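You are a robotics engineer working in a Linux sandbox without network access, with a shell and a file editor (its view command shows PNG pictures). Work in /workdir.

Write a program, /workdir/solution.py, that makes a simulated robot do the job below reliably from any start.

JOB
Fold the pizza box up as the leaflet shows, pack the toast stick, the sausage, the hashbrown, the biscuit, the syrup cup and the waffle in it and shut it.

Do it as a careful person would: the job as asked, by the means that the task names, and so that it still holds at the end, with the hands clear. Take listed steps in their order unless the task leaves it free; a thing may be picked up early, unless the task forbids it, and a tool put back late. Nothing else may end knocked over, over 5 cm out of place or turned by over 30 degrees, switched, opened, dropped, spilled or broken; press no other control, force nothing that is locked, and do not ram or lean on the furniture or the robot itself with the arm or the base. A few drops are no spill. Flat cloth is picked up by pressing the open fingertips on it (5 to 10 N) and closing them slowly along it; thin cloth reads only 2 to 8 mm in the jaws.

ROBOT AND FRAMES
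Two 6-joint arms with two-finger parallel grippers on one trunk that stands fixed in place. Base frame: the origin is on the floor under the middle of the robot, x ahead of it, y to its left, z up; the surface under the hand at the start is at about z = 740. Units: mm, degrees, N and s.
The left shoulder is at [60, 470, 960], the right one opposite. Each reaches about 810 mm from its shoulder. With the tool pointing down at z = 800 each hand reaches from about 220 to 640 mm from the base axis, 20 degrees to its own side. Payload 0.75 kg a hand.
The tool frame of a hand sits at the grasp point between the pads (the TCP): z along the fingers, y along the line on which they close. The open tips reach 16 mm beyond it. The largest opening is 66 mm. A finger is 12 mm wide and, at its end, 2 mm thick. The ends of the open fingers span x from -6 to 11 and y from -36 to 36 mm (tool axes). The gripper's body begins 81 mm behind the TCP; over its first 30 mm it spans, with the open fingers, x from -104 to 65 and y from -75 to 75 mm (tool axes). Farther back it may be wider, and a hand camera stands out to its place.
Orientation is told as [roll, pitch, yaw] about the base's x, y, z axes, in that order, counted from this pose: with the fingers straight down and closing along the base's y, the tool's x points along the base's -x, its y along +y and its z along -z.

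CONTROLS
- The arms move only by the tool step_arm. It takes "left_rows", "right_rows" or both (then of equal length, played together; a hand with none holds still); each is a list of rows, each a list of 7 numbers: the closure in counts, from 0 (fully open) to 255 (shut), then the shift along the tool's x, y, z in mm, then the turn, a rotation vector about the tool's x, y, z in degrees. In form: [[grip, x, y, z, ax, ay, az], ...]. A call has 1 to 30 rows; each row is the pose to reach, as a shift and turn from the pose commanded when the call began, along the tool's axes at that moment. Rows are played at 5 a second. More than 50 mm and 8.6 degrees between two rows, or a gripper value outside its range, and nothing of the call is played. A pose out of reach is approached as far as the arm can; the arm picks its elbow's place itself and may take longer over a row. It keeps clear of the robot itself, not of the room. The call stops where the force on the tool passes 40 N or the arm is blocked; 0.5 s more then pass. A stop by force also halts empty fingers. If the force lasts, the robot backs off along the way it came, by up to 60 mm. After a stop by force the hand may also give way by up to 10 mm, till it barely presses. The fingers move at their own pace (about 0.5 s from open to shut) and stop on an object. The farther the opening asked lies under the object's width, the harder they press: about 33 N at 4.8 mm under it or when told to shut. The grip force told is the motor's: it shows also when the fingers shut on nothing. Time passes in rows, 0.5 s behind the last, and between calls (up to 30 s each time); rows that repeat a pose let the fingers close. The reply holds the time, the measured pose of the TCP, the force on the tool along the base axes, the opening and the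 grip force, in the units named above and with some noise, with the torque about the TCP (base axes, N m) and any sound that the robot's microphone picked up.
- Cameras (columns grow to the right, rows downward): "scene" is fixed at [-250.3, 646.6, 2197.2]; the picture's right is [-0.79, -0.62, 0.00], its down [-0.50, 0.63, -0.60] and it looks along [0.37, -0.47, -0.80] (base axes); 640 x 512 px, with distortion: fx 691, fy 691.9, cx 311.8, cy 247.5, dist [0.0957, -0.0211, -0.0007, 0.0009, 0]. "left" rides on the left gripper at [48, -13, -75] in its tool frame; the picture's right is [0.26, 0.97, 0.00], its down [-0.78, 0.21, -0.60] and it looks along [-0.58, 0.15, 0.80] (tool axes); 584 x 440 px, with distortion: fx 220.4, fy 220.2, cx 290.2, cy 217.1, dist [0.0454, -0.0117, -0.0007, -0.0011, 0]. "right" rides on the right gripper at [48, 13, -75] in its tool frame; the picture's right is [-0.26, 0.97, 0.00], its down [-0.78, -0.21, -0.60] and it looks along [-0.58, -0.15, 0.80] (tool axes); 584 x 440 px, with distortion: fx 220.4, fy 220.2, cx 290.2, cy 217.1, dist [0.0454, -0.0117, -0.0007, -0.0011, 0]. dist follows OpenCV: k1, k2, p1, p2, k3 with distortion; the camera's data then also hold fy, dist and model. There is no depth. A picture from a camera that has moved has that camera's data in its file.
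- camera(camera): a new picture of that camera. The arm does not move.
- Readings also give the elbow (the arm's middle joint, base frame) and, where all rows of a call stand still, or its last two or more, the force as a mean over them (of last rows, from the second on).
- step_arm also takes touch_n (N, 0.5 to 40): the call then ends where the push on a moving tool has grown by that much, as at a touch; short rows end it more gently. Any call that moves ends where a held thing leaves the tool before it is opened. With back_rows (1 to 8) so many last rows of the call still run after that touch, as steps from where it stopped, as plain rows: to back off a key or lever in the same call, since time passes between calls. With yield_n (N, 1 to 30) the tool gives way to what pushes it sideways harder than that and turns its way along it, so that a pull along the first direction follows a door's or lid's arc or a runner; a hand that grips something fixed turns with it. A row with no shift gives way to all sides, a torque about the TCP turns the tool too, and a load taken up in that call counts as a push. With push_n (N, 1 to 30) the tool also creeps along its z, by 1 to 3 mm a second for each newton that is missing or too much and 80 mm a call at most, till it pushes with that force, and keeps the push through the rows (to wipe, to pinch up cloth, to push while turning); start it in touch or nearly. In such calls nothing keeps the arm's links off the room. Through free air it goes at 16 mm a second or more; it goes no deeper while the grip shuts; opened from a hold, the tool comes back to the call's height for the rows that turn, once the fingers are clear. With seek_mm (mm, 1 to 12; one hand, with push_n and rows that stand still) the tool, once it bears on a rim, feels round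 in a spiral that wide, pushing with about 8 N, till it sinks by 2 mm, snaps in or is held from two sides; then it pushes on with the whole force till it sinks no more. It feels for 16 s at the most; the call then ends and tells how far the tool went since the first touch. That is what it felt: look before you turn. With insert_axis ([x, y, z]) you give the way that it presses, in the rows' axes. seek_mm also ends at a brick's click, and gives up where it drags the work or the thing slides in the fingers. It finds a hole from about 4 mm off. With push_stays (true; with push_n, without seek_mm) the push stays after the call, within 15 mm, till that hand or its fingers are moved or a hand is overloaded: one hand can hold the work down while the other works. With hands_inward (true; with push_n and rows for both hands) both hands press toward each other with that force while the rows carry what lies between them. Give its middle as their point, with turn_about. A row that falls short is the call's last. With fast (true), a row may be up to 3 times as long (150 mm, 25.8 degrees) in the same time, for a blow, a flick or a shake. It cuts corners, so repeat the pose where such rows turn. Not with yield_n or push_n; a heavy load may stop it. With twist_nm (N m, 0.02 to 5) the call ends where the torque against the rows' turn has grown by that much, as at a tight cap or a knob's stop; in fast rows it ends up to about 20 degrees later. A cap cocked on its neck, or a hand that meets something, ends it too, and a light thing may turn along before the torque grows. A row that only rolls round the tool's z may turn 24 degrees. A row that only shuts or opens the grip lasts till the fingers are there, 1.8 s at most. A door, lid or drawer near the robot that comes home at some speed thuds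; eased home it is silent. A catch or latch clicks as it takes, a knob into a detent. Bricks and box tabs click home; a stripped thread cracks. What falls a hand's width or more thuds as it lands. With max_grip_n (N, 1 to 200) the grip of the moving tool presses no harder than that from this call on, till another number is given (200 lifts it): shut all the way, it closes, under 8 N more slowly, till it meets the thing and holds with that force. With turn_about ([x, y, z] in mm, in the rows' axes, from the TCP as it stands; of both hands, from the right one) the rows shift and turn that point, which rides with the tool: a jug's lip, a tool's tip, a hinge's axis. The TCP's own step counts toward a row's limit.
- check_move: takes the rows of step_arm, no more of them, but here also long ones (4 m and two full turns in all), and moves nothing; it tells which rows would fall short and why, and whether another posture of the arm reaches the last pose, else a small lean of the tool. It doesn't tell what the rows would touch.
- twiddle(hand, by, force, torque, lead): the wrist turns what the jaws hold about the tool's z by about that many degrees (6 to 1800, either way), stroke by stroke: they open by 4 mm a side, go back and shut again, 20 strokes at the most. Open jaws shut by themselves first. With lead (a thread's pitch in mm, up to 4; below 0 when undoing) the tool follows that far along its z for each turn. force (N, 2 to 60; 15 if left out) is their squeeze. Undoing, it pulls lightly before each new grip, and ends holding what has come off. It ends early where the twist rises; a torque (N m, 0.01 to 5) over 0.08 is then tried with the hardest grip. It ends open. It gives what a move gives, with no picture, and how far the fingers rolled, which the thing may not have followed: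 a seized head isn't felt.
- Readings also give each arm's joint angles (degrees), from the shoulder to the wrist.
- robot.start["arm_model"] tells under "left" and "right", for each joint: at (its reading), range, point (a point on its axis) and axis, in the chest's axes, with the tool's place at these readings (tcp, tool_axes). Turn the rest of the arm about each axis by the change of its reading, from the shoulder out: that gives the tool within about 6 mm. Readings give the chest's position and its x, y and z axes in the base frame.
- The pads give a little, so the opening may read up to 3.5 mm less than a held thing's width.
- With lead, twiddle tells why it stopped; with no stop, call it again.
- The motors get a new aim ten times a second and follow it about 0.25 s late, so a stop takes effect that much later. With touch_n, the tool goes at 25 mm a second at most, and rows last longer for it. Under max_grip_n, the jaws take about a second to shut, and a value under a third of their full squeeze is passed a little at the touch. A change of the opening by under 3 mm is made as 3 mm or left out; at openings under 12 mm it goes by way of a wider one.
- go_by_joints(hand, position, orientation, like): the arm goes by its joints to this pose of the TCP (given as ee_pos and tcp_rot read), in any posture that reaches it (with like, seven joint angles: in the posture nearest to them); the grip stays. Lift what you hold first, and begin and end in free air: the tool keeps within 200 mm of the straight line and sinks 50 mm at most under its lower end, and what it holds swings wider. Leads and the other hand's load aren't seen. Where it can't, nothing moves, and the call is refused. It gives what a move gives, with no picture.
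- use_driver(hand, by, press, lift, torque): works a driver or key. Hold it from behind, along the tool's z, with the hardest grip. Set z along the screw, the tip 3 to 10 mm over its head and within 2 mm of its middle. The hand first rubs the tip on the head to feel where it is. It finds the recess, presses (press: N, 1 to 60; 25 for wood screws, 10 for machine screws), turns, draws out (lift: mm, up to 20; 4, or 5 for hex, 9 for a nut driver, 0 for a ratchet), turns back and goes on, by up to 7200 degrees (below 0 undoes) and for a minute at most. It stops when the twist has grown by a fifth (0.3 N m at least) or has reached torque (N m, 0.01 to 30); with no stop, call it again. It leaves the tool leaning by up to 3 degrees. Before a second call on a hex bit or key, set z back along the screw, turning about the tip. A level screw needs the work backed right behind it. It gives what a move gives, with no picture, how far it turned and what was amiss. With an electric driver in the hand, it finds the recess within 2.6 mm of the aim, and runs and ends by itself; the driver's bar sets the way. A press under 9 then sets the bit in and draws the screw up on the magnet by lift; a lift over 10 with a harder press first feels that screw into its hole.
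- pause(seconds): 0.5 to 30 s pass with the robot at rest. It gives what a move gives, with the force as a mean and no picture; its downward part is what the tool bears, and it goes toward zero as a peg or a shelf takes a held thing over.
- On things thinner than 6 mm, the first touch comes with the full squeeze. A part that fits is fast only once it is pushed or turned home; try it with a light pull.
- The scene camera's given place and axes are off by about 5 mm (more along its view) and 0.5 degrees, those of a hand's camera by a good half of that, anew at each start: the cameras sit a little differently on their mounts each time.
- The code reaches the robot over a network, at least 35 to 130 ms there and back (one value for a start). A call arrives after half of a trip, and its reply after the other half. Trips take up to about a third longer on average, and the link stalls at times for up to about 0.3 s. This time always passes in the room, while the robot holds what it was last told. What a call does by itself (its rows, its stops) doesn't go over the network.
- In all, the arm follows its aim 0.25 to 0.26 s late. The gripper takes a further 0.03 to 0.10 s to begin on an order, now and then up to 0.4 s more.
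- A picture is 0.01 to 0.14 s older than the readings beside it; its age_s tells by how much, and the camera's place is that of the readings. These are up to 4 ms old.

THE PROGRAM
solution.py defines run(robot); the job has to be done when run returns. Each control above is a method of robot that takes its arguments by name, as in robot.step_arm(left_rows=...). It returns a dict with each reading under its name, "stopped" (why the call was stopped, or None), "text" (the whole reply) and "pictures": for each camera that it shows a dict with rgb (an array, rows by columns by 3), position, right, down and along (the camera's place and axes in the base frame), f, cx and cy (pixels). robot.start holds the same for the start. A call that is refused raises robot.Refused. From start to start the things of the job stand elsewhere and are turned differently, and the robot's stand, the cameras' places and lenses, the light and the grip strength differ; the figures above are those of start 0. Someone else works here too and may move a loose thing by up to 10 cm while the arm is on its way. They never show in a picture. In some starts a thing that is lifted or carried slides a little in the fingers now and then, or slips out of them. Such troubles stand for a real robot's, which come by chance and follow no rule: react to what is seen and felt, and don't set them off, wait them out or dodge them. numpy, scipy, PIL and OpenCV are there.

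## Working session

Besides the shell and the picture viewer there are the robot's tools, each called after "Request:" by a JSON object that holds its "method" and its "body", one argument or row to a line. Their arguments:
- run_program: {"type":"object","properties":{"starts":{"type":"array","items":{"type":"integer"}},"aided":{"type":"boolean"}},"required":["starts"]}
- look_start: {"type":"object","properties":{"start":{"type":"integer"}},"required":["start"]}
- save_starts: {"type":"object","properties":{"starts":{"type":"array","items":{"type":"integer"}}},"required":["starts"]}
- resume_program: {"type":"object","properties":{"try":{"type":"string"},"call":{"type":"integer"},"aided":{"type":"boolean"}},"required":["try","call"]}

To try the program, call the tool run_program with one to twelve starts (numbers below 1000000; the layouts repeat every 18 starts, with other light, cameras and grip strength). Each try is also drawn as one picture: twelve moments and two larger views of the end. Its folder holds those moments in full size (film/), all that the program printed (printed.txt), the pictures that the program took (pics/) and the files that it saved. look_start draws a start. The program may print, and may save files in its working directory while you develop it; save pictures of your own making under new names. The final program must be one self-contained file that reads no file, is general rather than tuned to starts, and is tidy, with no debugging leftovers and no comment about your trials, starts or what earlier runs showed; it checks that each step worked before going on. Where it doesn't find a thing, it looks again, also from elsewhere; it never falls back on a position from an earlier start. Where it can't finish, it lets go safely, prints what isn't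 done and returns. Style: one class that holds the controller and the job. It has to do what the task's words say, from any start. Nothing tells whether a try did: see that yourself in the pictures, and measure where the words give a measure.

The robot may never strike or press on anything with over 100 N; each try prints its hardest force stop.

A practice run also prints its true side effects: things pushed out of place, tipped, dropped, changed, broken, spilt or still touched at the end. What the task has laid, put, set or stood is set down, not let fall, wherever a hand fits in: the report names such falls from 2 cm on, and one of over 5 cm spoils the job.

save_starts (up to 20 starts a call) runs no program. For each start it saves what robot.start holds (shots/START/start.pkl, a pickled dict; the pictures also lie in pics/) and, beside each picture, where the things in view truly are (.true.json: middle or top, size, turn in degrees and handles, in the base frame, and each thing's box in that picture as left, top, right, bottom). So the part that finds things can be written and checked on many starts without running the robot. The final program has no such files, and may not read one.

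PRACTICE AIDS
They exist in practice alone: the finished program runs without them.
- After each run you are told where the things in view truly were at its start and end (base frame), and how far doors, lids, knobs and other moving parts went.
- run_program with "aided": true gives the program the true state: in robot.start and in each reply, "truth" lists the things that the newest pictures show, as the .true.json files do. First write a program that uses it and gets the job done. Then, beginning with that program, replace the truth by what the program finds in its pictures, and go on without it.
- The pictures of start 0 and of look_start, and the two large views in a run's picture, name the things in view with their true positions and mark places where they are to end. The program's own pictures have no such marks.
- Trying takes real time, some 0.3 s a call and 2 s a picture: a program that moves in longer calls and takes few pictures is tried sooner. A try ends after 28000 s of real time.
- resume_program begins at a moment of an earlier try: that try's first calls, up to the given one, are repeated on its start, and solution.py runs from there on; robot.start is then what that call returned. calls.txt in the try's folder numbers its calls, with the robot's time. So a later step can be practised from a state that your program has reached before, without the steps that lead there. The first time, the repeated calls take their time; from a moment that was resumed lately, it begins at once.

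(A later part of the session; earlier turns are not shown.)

```bash
cd /workdir; wc -l src/*.py; cat src/a_head.py
```

```text
   336 src/a_head.py
   271 src/b_motion.py
   334 src/c_vision.py
   156 src/c_wplace.py
   281 src/d_fold.py
   357 src/e_walls.py
   303 src/f_food.py
   105 src/x_job.py
   159 src/z_dev.py
  2302 total
"""Folds a flat pizza box blank, packs six foods into it and shuts it.

Units are mm, degrees and N. A hand's pose is that of its tip: the middle of the line
between the two fingertips. The box frame lies on the table under the middle of the box's
floor, with y toward the front wall, x toward the far side wall and z up.
"""
import re
from collections import namedtuple
from contextlib import suppress
from functools import partial
from itertools import product

import cv2
import numpy as np
from scipy.ndimage import map_coordinates
from scipy.spatial.transform import Rotation

X, Y, Z = np.eye(3)
HANDS = ("left", "right")
TABLE = 740.0

# The arms.
SHOULDER = {"left": np.array([60.0, 470.0, 960.0]), "right": np.array([60.0, -470.0, 960.0])}
MIRROR = {"left": np.array([-1, 1, 1, -1, 1, -1]), "right": np.ones(6)}
UPPER_ARM, FOREARM, HAND_LENGTH = np.array([60.0, 0.0, 300.0]), 300.0, 199.7
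JOINT_LOW = np.array([-172, -100, 24, -172, -102, -172])
JOINT_HIGH = np.array([172, 67, 174, 172, 122, 172])
STIFFNESS = np.array([1.4, 5.0, 5.3, 1.4, 2.5, 0.25])  # N m per degree
TIP = np.array([3.0, 0.0, 16.0])
DOWN = np.diag([-1.0, 1.0, -1.0])
OPEN = 66.0
TIP_THICKNESS, TIP_WIDTH = 2.3, 10.0
PIN = 15.0  # the force that pins the card to the table
HULL = np.array([(0, 40, -117, 38), (0, -40, -117, 38), (45, 0, -112, 30), (-80, 0, -115, 26), (0, 0, -50, 25),
                 (0, 0, -170, 45), (0, 0, -220, 50)])  # balls that cover a hand: middle from the tip, radius
STEEPEST = 46.0  # how far the hand leans with a fingertip on the table

PARKED = {"left": np.array([220.0, 620.0, 1060.0]), "right": np.array([190.0, -700.0, 1060.0])}
ASIDE = np.array([430.0, -700.0, 960.0])  # here the right arm hides other parts of the table than when parked
BEAM = 200.0  # no part of a hand may come nearer to the robot's frame than this x

# The map of the table.
MAP_CORNER, MAP_SIZE, MAP_STEP = np.array([0.0, -1100.0]), (1000, 1800), 5.0

# The blank: for each panel its parent, a point and the axis of its crease, and its outline.
CARD = 3.0
CARD_COLOUR = np.array([1.07, 1.0, 0.95])
PALE, WARM = 0.39, 0.5  # the log of red over blue is under the one on card and over the other on wood


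def mirrored(half):
    return half + [(-x, y) for x, y in half[::-1]]


def blank_panels():
    panels = {
        "floor": (None, (0, 0), X, mirrored([(96.5, 101.5), (96.5, -101.5)])),
        "front": ("floor", (0, 101.5), X, mirrored([(97.8, 154.6), (97.8, 101.5)])),
        "top": ("front", (0, 154.6), X, mirrored([(92.5, 161.4), (96.5, 154.6)])),
        "inner": ("top", (0, 161.4), X, mirrored(
            [(36, 211.5), (37.5, 214.3), (68.5, 214.3), (70, 211.5), (92.5, 211.5), (92.5, 161.4)])),
        "back": ("floor", (0, -101.5), -X, mirrored([(96.5, -101.5), (96.5, -157.2)])),
        "lid": ("back", (0, -157.2), -X, mirrored([(92, -157.2), (92, -346)])),
        "flap": ("lid", (0, -346), -X, mirrored([(87, -346), (75, -391)])),
    }
    for name, s in (("far", 1), ("near", -1)):
        parts = {
            name: ("floor", (96.5, 0), -s * Y, [(96.5, 98), (149.7, 98), (149.7, -98), (96.5, -98)]),
            name + " front ear": (name, (0, 98), X, [
                (99.7, 98), (99.7, 157), (138, 157), (148, 137.5), (148, 98)]),
            name + " back ear": (name, (0, -98), -X, [
                (148, -98), (148, -140), (138, -160.3), (99.7, -160.3), (99.7, -98)]),
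            name + " wing": ("lid", (92, 0), -s * Y, [
                (92, -162), (104, -166), (120, -181.5), (136, -208), (136, -323), (92, -340.5)]),
        }
        for part, (parent, (x, y), axis, outline) in parts.items():
            panels[part] = (parent, (s * x, y), axis, [(s * a, b) for a, b in outline][::s])
    return panels


PANELS = blank_panels()
SIDES = {"near": -1, "far": 1}
CREASES = [name for name in PANELS if name != "floor"]
SLOTS = [[(s * 35, 97.6), (s * 35, 92), (s * 71, 92), (s * 71, 97.6)][::s] for s in (1, -1)]

FLAT = 8.0  # a panel under this angle has no gap for a fingertip
SURPRISE = 0.5  # how many edge points a fit must gain for each squared spread by which it departs from what was expected
FIXED = 1e-3  # the doubt about a fold that can't move
HOLD = 15.0  # how long a crease is held bent so that it sets
# Panels that are stood up: length, the angle gained by each lift, the angle kept after they were leant over, the
# least angle that will do, and how far they are held bent for that.
Standing = namedtuple("Standing", "length gain leant least bend")
STANDING = {"near": Standing(53.2, 14, 70, 80, 156), "far": Standing(53.2, 14, 70, 80, 156),
            "wing": Standing(44, 16, 76, 88, 163), "flap": Standing(45, 15, 67, 52, 0), "inner": Standing(53.5, 7, 59, 45, 0)}

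# The folds of the tray once its front wall is latched.
TRAY = {"front": 90, "top": 83, "inner": 97, "near": 89, "far": 89, "near front ear": 90, "far front ear": 90}

# The board and the foods: size, radius of the corners, colour beside the table's wood, grain, and how much
# white light they may mirror.
Thing = namedtuple("Thing", "size corner tint grain glares")
THINGS = {
    "board": Thing((190, 300, 12), 0, (0.01, -0.15, -0.68), 0.03, (0, 0.12, 0.3)),
    "toast stick": Thing((99, 27, 20), 3, (-0.02, 0.3, 0.32), 0.09, (0,)),
    "sausage": Thing((85, 20, 20), 9, (0.23, -0.03, -0.5), 0.07, (0, 0.1)),
    "hashbrown": Thing((80, 48, 17), 14, (0.01, 0.33, 0.27), 0.04, (0,)),
    "biscuit": Thing((51, 51, 24), 25.5, (-0.12, -0.03, 0.46), 0.03, (0,)),
    "syrup cup": Thing((46, 46, 22), 23, (0.25, 1.0, 0.0), 0.06, (0, 0.2, 0.6)),
    "waffle": Thing((55, 55, 17), 2, (0.03, 0.25, 0.0), 0.14, (0,)),
}
VIVID = np.array([0.24, 0.5, 9])  # stronger tints than these count alike
# Where the foods go in the box, lengthwise along its y. This leaves room for the fingers, the wings and the flap.
PACKING = {"toast stick": (-52, -41), "sausage": (-12, -49), "hashbrown": (43, -51),
           "biscuit": (-53, 53), "syrup cup": (-6, 23), "waffle": (51, 40)}
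CARRY = TABLE + 74  # the fingertips' height at which a food passes over the walls

# Where each quantity sits in the estimator's state.
JOINTS = {"left": slice(0, 6), "right": slice(6, 12)}
MOUNT = {"left": slice(12, 15), "right": slice(15, 18)}
SCENE, BOX, WOBBLE = slice(18, 24), slice(24, 27), slice(27, 33)
FOLD = {name: 33 + i for i, name in enumerate(CREASES)}
STATE_SIZE = 33 + len(CREASES)
LID = [FOLD["back"], FOLD["lid"]]
LID_POSES = [(0, 0), (30, 30), (52, 38), (75, 45), (88, 62), (88, 91)]  # the back wall's and the lid's folds, from flat to shut


Crease = namedtuple("Crease", "origin out sense tilt lean")
Fit = namedtuple("Fit", "state covariance right wrong")  # with the numbers of edge points that fit and that lie on wood
Transfer = namedtuple("Transfer", "cost name hand take put goal")  # take and put are grips: yaw, lean and roll


class Failed(Exception):
    """A step of the job could not be done."""


def vec(*values):
    return np.array(values, float)


def unit(v):
    return v / (np.linalg.norm(v, axis=-1, keepdims=True) + 1e-12)


def turn(rotvec):
    """The rotation matrix of a rotation vector in degrees."""
    return cv2.Rodrigues(np.radians(np.asarray(rotvec, float)))[0]


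def turn_of(matrix):
    return Rotation.from_matrix(matrix).as_rotvec(degrees=True)


def from_rpy(rpy):
    return Rotation.from_euler("xyz", rpy, degrees=True).as_matrix() @ DOWN


def to_rpy(matrix):
    return Rotation.from_matrix(matrix @ DOWN).as_euler("xyz", degrees=True)


def wrap(angle, period=360.0):
    return (angle + period / 2) % period - period / 2


def excess(value):
    return np.maximum(value, 0)


def lasting(angle, held=0.0):
    """The angle to which a crease springs back once it was bent that far for so many seconds."""
    return (0.66 - 0.1 * np.exp(-held / 8)) * (angle - 13.4)


def links(hand, q):
    """The elbow, the wrist, the tip, the tool's axes and the six joint axes."""
    q = q * MIRROR[hand]
    base = turn(Z * q[0])
    fore = base @ turn(Y * (q[1] + q[2]))
    rolled = fore @ turn(Z * q[3])
    tool = rolled @ turn(Y * q[4]) @ turn(Z * q[5])
    elbow = SHOULDER[hand] + base @ turn(Y * q[1]) @ UPPER_ARM
    wrist = elbow + fore[:, 2] * FOREARM
    axes = np.array([Z, base[:, 1], base[:, 1], fore[:, 2], rolled[:, 1], tool[:, 2]])
    return elbow, wrist, wrist + tool @ (TIP + Z * HAND_LENGTH), tool, axes * MIRROR[hand][:, None]


def forward(hand, q):
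    return links(hand, q)[2:4]


def hull(tip, tool):
    return tip + HULL[:, :3] @ tool.T


def arm_balls(hand, q, width):
    """Balls that cover the fingers, the hand and the arm: their middles and radii."""
    elbow, wrist, tip, tool, _ = links(hand, q)
    fingers = [(0, s * (width + thickness) / 2, -depth, max(thickness / 2, 4.5))
               for depth, thickness in ((4, 4), (13, 7.5), (24, 12), (37, 17), (52, 23), (70, 26)) for s in (1, -1)]
    balls = np.vstack([fingers, HULL[HULL[:, 2] < -80]])
    return (np.vstack([tip + balls[:, :3] @ tool.T, np.linspace(wrist, elbow, 6)[1:], np.linspace(elbow, SHOULDER[hand], 6)[1:]]),
            np.r_[balls[:, 3], np.full(10, 45)])


def outline_distance(places, size, corner):
    """How far places lie outside a rectangle with round corners about the origin; below zero inside it."""
    beyond = np.abs(places[..., :2]) - np.asarray(size)[..., :2] / 2 + np.asarray(corner)[..., None]
    return np.linalg.norm(excess(beyond), axis=-1) + np.minimum(beyond.max(-1), 0) - corner


def clearance(middles, radii, solids):
    """The least gap between some balls and some slabs: (axes, middles, sizes, corner radii)."""
    axes, places, sizes, corners = solids
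    local = np.einsum("bsi,sij->bsj", middles[:, None] - places, axes)
    aside, above = outline_distance(local, sizes, corners), np.abs(local[..., 2]) - sizes[:, 2] / 2
    return ((np.hypot(excess(aside), excess(above)) + np.minimum(np.maximum(aside, above), 0)).min(1) - radii).min()


def symmetry(name):
    """The least turn after which a thing looks the same."""
    (length, width, _), corner = THINGS[name][:2]
    return 180 if length != width else 90 if corner < width / 2 else 15


def inverse(hand, tip, tool, like=None):
    """Joint angles for a pose, the wrist's nearest to `like`; None beyond the arm's reach."""
    wrist = tip - tool @ (TIP + Z * HAND_LENGTH) - SHOULDER[hand]
    upper = np.linalg.norm(UPPER_ARM)
    cosine = (wrist @ wrist - upper ** 2 - FOREARM ** 2) / (2 * upper * FOREARM)
    if abs(cosine) > 1:
        return None
    bend = np.arccos(cosine)
    lean = (np.arctan2(np.hypot(*wrist[:2]), wrist[2])
            - np.arctan2(FOREARM * np.sin(bend), upper + FOREARM * cosine))
    crook = np.arctan2(UPPER_ARM[0], UPPER_ARM[2])
    arm = np.degrees([np.arctan2(wrist[1], wrist[0]), lean - crook, bend + crook])
    m = (turn(Z * arm[0]) @ turn(Y * (arm[1] + arm[2]))).T @ tool
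    roll, pitch, spin = np.degrees([np.arctan2(m[1, 2], m[0, 2]), np.arccos(np.clip(m[2, 2], -1, 1)),
                                    np.arctan2(m[2, 1], -m[2, 0])])
    ways = [np.r_[arm, roll, pitch, spin] * MIRROR[hand],
            np.r_[arm, wrap(roll + 180), -pitch, wrap(spin + 180)] * MIRROR[hand]]
    if like is None:
        return min(ways, key=lambda q: abs(q[3]))
    return min(ways, key=lambda q: np.abs(q - like)[3:].sum())


def pixels(picture, points):
    """Where points, given in the camera's axes, lie in its picture."""
    depth = np.maximum(points[..., 2], 1e-3)
    x, y = points[..., 0] / depth, points[..., 1] / depth
    r = np.minimum(x * x + y * y, 4)
    k1, k2, p1, p2, k3 = picture["dist"]
    gain = 1 + r * (k1 + r * (k2 + r * k3))
    return np.stack([picture["f"] * (x * gain + 2 * p1 * x * y + p2 * (r + 2 * x * x)) + picture["cx"],
                     picture["fy"] * (y * gain + p1 * (r + 2 * y * y) + 2 * p2 * x * y) + picture["cy"]], -1)


def in_view(points):
    return np.hypot(points[..., 0], points[..., 1]) < 1.9 * points[..., 2]


def camera_axes(picture):
    return np.array([picture["right"], picture["down"], picture["along"]], float).T


def tinted(rgb, gains):
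    return np.uint8(np.clip(rgb * np.float32(gains) + 0.5, 0, 255))


def glazed(tint, wood, glare):
    """How a tint looks when that share of the wood's brightness is mirrored in it."""
    redness, yellowness, brightness = wood + tint
    light = excess(np.exp(brightness + vec(redness, 0, -yellowness)) - 8) ** 2.2 + glare * (np.exp(wood[2]) - 8) ** 2.2
    red, green, blue = np.log(light ** (1 / 2.2) + 8)
    return vec(red - green, green - blue, green) - wood


def sample(image, where):
    return map_coordinates(image, [where[..., 1], where[..., 0]], order=1, mode="nearest")


def depth_map(mask):
    """How far inside a mask of the table each place lies; below zero outside it."""
    inner, outer = (cv2.distanceTransform(np.uint8(m), cv2.DIST_L2, 5) for m in (mask, ~mask))
    return (inner - outer) * MAP_STEP


def on_map(image, places):
    return sample(image, ((places[..., :2] - MAP_CORNER) / MAP_STEP)[..., ::-1])


def family(name):
    """A panel and all that hang on it."""
    return [name] + [other for child in CREASES if PANELS[child][0] == name for other in family(child)]


def panel_poses(state):
    """For each panel, the rotation and shift from the flat blank to the base frame."""
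    x, y, yaw = state[BOX]
    poses = {"floor": (turn(Z * yaw), vec(x, y, TABLE))}
    for name in CREASES:
        parent, (px, py), axis, _ = PANELS[name]
        rotation, shift = poses[parent]
        pivot = vec(px, py, CARD / 2)
        folded = rotation @ turn(axis * state[FOLD[name]])
        poses[name] = (folded, shift + rotation @ pivot - folded @ pivot)
    return poses


def box_edges():
    """Points along the panels' edges: panel, place, direction, outward normal, and the fold that must be
    bent for a crease to show as an edge (-1 for a cut edge)."""
    names, places, ways, folds = [], [], [], []
    outlines = [(name, PANELS[name][3]) for name in PANELS] + [("floor", slot) for slot in SLOTS]
    for name, outline in outlines:
        for a, b in zip(outline, outline[1:] + outline[:1]):
            a, b = vec(*a, 0), vec(*b, 0)
            length = np.linalg.norm(b - a)
            if length < 9:
                continue
            way = (b - a) / length
            for s in np.linspace(3, length - 3, int(length / 5) + 1):
                beyond = a + way * s + np.cross(Z, way) * 1.0
                joined = [key for key, other in PANELS.items() if key != name
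                          and cv2.pointPolygonTest(np.float32(other[3]), tuple(beyond[:2]), False) >= 0]
                if not joined or name in ("front", "top", "lid", *SIDES) and "ear" not in joined[0]:
                    names.append(name)
                    places.append(a + way * s)
                    ways.append(way)
                    folds.append(FOLD[name if joined[0] == PANELS[name][0] else joined[0]] if joined else -1)
    return np.array(names), np.array(places), np.array(ways), np.cross(Z, ways), np.array(folds)


EDGE_PANEL, EDGE_PLACE, EDGE_WAY, EDGE_OUT, EDGE_FOLD = box_edges()
```

```bash
cd /workdir; cat src/d_fold.py
```

```text
    # ------------------------------------------------------------------ folding

    def opening(self, hand="right"):
        return self.reading[hand + "_width"]

    def fingertips(self, hand, sense):
        """Where the pinning fingertip and the working one are."""
        tip, tool = self.pose(hand)
        half = tool[:, 1] * sense * self.opening(hand) / 2
        return tip - half, tip + half

    @staticmethod
    def spanning(pinning, working, down, sense):
        """The pose and opening with the fingertips at two points and the fingers about along `down`."""
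        across = unit(working - pinning)
        along = unit(down - across * (down @ across))
        return ((pinning + working) / 2, np.array([np.cross(across * sense, along), across * sense, along]).T,
                np.linalg.norm(working - pinning))

    def crease(self, name, along):
        """A crease that lies on the table, with the hand's easiest way of standing astride it."""
        parent, (x, y), axis, _ = PANELS[name]
        y -= 3.4 * (name == "inner")
        origin, out = self.at(*vec(x, y, 0) + np.abs(axis) * along), self.way(*np.cross(Z, axis))
        tilts = (0, 10, -10, 18, -18) if self.angle(name) > FLAT else (0,)
        walled = name in ("inner", "flap")  # the gripper's body leans over the side walls or the wings
        aside = np.cross(Z, out) * 19 * walled
        options = [Crease(origin + aside * sense, out, sense, tilt, lean)
                   for sense in (1, -1) for tilt in tilts for lean in ((34, 24) if walled else (STEEPEST, 36, 24))]
        return min(options, key=lambda crease: abs(crease.tilt) / 3 - 4 * crease.lean + self.strain(
            "right", [self.astride(crease, 5, CARD, lean, 50) for lean in np.linspace(-5, crease.lean, 7)]))

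    @staticmethod
    def astride(crease, inset, height, lean, width):
        """The pose with one fingertip that far inside a crease and that high, the other outside it."""
        lean = turn(np.cross(crease.out, Z) * lean)
        across, along = lean @ crease.out, lean @ turn(crease.out * crease.tilt) @ -Z
        side = np.cross(across * crease.sense, along)
        lift = TIP_THICKNESS * max(across[2], 0) + TIP_WIDTH / 2 * abs(side[2])
        return (crease.origin - crease.out * inset + Z * (height + lift) + across * width / 2,
                np.array([side, across * crease.sense, along]).T, width)

    def inset(self, crease):
        """How far inside the crease the pinning fingertip is."""
        return (crease.origin - self.fingertips("right", crease.sense)[0]) @ crease.out

    def pin(self, crease, inset):
        """Feels for the table with one fingertip and pins the card with the other; returns the lean at
        which the first just clears the table."""
        low = OPEN * np.sin(np.radians(5))
        self.press("right", self.astride(crease, inset, low, -5, OPEN), 12)
        table = self.fingertips("right", crease.sense)[1][2]
        self.bear("right", [self.astride(crease, inset, CARD, lean, OPEN) for lean in (-2.6, 0)], -Z * PIN)
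        card = self.fingertips("right", crease.sense)[0][2]
        self.tell(f"table {table - TABLE:.2f} card {card - table:.2f}")
        return np.degrees((table + 0.6 - card) / (OPEN - 4))

    def pinned(self, crease, inset, steps, push=PIN, pull=0.0, tighter=0.0, speed=7.0):
        """With one fingertip pressed on the card, goes through these leans and openings. A pull inward
        takes the squeeze off that fingertip, so that it doesn't slide."""
        self.bear("right", [(*self.astride(crease, inset, CARD, lean, width)[:2], width - tighter)
                            for lean, width in steps], -Z * push - crease.out * pull, speed)

    def follow(self, crease, inset):
        """The crease as it lies to the pinning fingertip, wherever that has slid to."""
        shift = (self.fingertips("right", crease.sense)[0] + crease.out * inset - crease.origin) * [1, 1, 0]
        self.force["right"][:2] = self.load["right"][:2]
        return crease._replace(origin=crease.origin + shift)

    def pinch(self, crease, inset, lean, span, length, push):
        """Shuts the jaws from that span on; tells whether they stop at the panel's edge. A steep
        panel doesn't stop them: it rises along the outer finger."""
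        while span > inset + 0.35 * length:
            self.pinned(crease, inset, [(lean, span - 5 * (lean > 20))] * 2, push, pull=2, tighter=10, speed=60)
            self.tell(f"pinch {span:.1f} inset {self.inset(crease):.1f}")
            if self.opening() > span - 8:
                return True
            span = self.opening() - 1
        return False

    def roll(self, crease, inset, leans, length, push):
        """The outer fingertip, which holds the panel's edge, lifts it as the hand rolls over the pinning one."""
        held = self.opening()
        angle = np.arccos(min((held - inset) / length, 1))
        ahead = angle + np.arcsin(inset / length * np.sin(np.radians(leans)))
        spans = held + length * (np.cos(ahead) - np.cos(angle)) - inset * (1 - np.cos(np.radians(leans)))
        steps = list(zip(leans, spans))
        for part, force in ((steps[:-9], push), (steps[-9:-5], PIN + 3), (steps[-5:], PIN + 1)):
            self.pinned(crease, inset, part, min(push, force), pull=2, tighter=10, speed=60)
        self.peek(f"rolled {leans[-1]:.0f} {spans[-1]:.1f} inset {self.inset(crease):.1f}")

    def raise_panel(self, name, crease, panel):
        """Takes a low panel's edge with one fingertip and rolls it up; tells if it got so steep that it could be leant over."""
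        angle, length = self.angle(name), panel.length
        inset, level = min(OPEN - 4 - length * np.cos(np.radians(angle)), 16), -1.5
        self.move("right", self.astride(crease, inset, 12, level if angle > FLAT else -5, OPEN), speed=15)
        self.settle("right")
        if angle > FLAT:
            self.press("right", self.astride(crease, inset, CARD, level, OPEN), PIN)
            self.squeeze, push = 8.5, PIN + 2
        else:
            level = self.pin(crease, inset) - 0.4  # the fingertip holds best at the very foot of the edge
            self.squeeze, push = 13.0, PIN + 9
            self.pinned(crease, inset, [(level, OPEN)] * 2, push)
        inset = self.inset(crease)
        self.disturb(name, angle + panel.gain)
        self.state[BOX][:2] -= 4 * crease.out[:2]
        lean, steep = level, True
        if self.pinch(crease, inset, level, inset + length * np.cos(np.radians(angle)), length, push):
            lean = crease.lean
            start = [level + 1, level + 3] if angle > FLAT else np.linspace(level + 0.3, 1, 5)
            self.roll(crease, inset, np.r_[start, np.linspace(3.5, lean, 12)], length, push)
            steep = angle > 15 and not self.pinch(crease, inset, lean, self.opening() - 1, length, PIN)
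        leant = steep and angle > 15
        if leant:
            self.squeeze = 12.0
            self.pinned(crease, inset, [(max(lean, 20), inset + 6), (crease.lean, 0.67 * inset + 2)], 12,
                        tighter=6, speed=4)
            self.peek("leant")
            self.assume(name, panel.leant, 11)
            self.pinned(crease, inset, [(crease.lean * 0.65, inset + 12), (0, inset + 32)], 8, speed=7)
        else:
            self.pinned(crease, inset, [(max(lean - 5, level), (self.opening() + OPEN) / 2),
                                        (max(lean - 12, level), OPEN), (level, OPEN)], 11, speed=60)
        return self.follow(crease, inset), leant

    @staticmethod
    def reaching(inset, angle):
        """The lean and opening that put the outer fingertip on a panel that stands at that angle."""
        a, radius = np.radians(angle), 0.7 * inset
        out = inset + TIP_THICKNESS + radius * np.cos(a) + CARD / 2 * np.sin(a)
        up = radius * np.sin(a) - CARD / 2 * (1 + np.cos(a))
        return np.degrees(np.arctan2(up, out)), np.hypot(out, up) - TIP_THICKNESS

    def flatten(self, name, crease, length, last):
        """Pins the card as far inside a raised panel as the jaws span, and holds the panel bent over to an angle."""
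        inset = min(length + 4, OPEN - length * np.cos(np.radians(self.angle(name))) - 6)
        self.move("right", self.astride(crease, inset, 60, -1, OPEN), self.astride(crease, inset, 8, -1, OPEN), speed=15)
        self.settle("right")
        self.press("right", self.astride(crease, inset, CARD, -1, OPEN), PIN)
        inset = self.inset(crease)
        self.disturb(name, lasting(last, HOLD) - 4)
        sweep = [self.reaching(inset, angle) for angle in np.linspace(85, last, 7)]
        self.squeeze = 15.0
        self.pinned(crease, inset, sweep, PIN + 3, speed=6)
        self.peek(f"swept {last:.0f} inset {inset:.1f} {self.inset(crease):.1f}")
        self.call("pause", seconds=HOLD)
        self.pinned(crease, inset, sweep[-2::-1] + [(0, OPEN)], 8, speed=6)
        return self.follow(crease, inset)

    def stand_up(self, name, along):
        """Raises a flat panel and bends it over so far that it springs back to about upright."""
        panel = STANDING[name.split()[-1]]
        bend, bent = panel.bend, False
        for count in range(14):
            inset = 18 + 1.3 * excess(self.state[FOLD[name]] - 38)  # so that the camera sees the panel's inner face
            try:
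                for height in (150, 62)[not count:]:
                    hover = self.astride(self.crease(name, along), inset * (height < 100), height, 0, OPEN)
                    self.travel("right", *hover, height=TABLE + (62 if count else 110))
                    self.look()
            except Failed:
                self.relocate()
                self.travel("right", *self.astride(self.crease(name, along), inset, 62, 0, OPEN))
            angle, crease = self.angle(name), self.crease(name, along)
            self.log("crease", name, along, crease.sense, crease.tilt, crease.lean, round(angle))
            if bent and angle >= panel.least:
                return
            if angle < 50 or not bend:
                crease, leant = self.raise_panel(name, crease, panel)
                bent = leant and not bend
            else:
                bend = min(bend + 10 * bent, 175)
                crease, bent = self.flatten(name, crease, panel.length, bend), True
            inset, width = self.inset(crease), self.width["right"]
            self.move("right", self.astride(crease, inset, 8, 0, width),
                      self.astride(crease, inset + (OPEN - width) / 2, 14, 0, OPEN), speed=15)
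        raise Failed(f"the {name} panel doesn't stand")

    def retreat(self, hand):
        """Stops pressing, lets go, turns the hand upright over its lower fingertip and lifts it clear."""
        self.squeeze = 200.0
        tip, tool = self.pose(hand)
        self.aim[hand], self.effort[hand], self.width[hand] = self.joints(hand), np.zeros(6), self.opening(hand)
        half = tool[:, 1] * np.copysign(0.5, tool[2, 1])
        lower, wide = tip - half * self.opening(hand) + Z * 4, np.clip(self.opening(hand) + 15, 30, OPEN)
        upright = turn(unit(np.cross(tool[:, 2], -Z)) * max(np.degrees(np.arccos(-tool[2, 2])) - 8, 0))
        if not self.reaches(hand, tip + Z * 95, upright @ tool, 2):
            upright = np.eye(3)
        self.move(hand, (tip + Z, tool), (tip + Z * 2.5, tool), (tip + Z * 4, tool), (lower + half * wide, tool, wide),
                  speed=4)
        tip = lower + upright @ half * wide
        self.move(hand, (tip, upright @ tool), (tip + Z * excess(TABLE + 95 - tip[2]), upright @ tool), speed=20)

    def withdraw(self, hand):
        """Lets go and draws the hand back along its fingers."""
        tip, tool = self.pose(hand)
        self.aim[hand], self.effort[hand] = self.joints(hand), np.zeros(6)
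        width = min(self.opening(hand) + 25 * (self.opening(hand) > 0.8), OPEN)
        self.move(hand, (tip, tool, width))
        with suppress(Failed):
            self.move(hand, (tip - tool[:, 2] * 65, tool), speed=12)

    def let_go(self):
        """Frees both hands from whatever they hold or touch."""
        for hand in HANDS:
            tip = self.pose(hand)[0]
            self.trim[hand] = np.zeros(6)
            if tip[2] < TABLE + 65 and self.opening(hand) > 0.8:
                self.retreat(hand)
            elif np.linalg.norm(tip - PARKED[hand]) > 30:
                self.withdraw(hand)

    def attempt(self, step, *arguments, tries=6):
        """Does a step; where it goes wrong, lets go, finds the box anew and tries again."""
        for count in range(tries):
            try:
                if count:
                    self.relocate()
                return step(*arguments)
            except (Failed, self.robot.Refused) as trouble:
                self.log("RETRY", step.__name__, trouble)
                self.let_go()
                if count == tries - 1:
                    raise

    def fold_all(self, fold, cost, ways):
        """Folds some panels, the easiest first; a way is a panel's name and where to work on it."""
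        tried = dict.fromkeys(ways, 0)

        def fold_easiest():
            left = list(tried)
            way = left[self.make_room(*[lambda spot, way=way: cost(*way, spot) + 8 * tried[way] for way in left])]
            tried[way] += 1
            fold(*way)
            return way[0]

        while tried:
            done = self.attempt(fold_easiest)
            tried = {way: count for way, count in tried.items() if way[0] != done}
            self.mark(done.replace(" ", "_"))

    def ear_cost(self, name, corner, spot):
        pin = spot(corner[0] * 76, corner[1] * 60)
        return self.upright_cost(pin, 140) + 5 * excess(40 - on_map(self.support, pin))

    def fold_ear(self, name, corner):
        """One fingertip pins the floor near the corner while the hand turns and shuts the ear against it.

        The other fingertip leads its finger: a push at the ear's top would lean the wall in and run the ear aground.
        """
        s, e = corner

        def pose(sense, heading, width, height=0.0):
            cos, sin = np.cos(np.radians(heading)), np.sin(np.radians(heading))
            pinning = self.at(s * 76, e * 66, CARD + height)
            lead = np.interp(heading, [-20, 25], [0.24, 0]) * self.way(-s * cos, -e * sin, 0)
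            return self.spanning(pinning, pinning + unit(self.way(-s * sin, e * cos, 0.07)) * width, lead - Z, sense)

        sweep = ((-58, OPEN), (-27, 60), (-8, 53), (14, 35), (33, 18), (52, CARD + 2))
        pose = partial(pose, min((1, -1), key=lambda sense: self.strain("right", [pose(sense, *step) for step in sweep])))
        self.travel("right", *pose(*sweep[0], 62))
        self.settle("right", tries=2)
        self.move("right", pose(*sweep[0], 8), speed=14)
        self.press("right", pose(*sweep[0]), PIN + 3)
        self.disturb(name, 74 + 8 * (e > 0))
        self.state[FOLD[PANELS[name][0]]], yaw = 77, self.state[BOX][2]
        self.squared.discard(PANELS[name][0])
        self.squeeze = 20.0
        self.bear("right", [pose(*step) for step in sweep[1:]], -Z * (PIN + 3))
        self.peek("ear over")
        if e > 0:
            self.call("pause", seconds=HOLD)
        self.bear("right", [pose(45, 30), pose(40, OPEN)], -Z * 12, speed=9)
        self.peek("ear free")
        self.move("right", pose(40, OPEN, 10), pose(40, OPEN, 70), speed=25)
        self.relocate()
        if self.state[FOLD[name]] < 50 or abs(self.state[BOX][2] - yaw) > 8:
            raise Failed(f"the {name} isn't folded in")
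        self.assume(name, 74 + 8 * (e > 0), 4)
```

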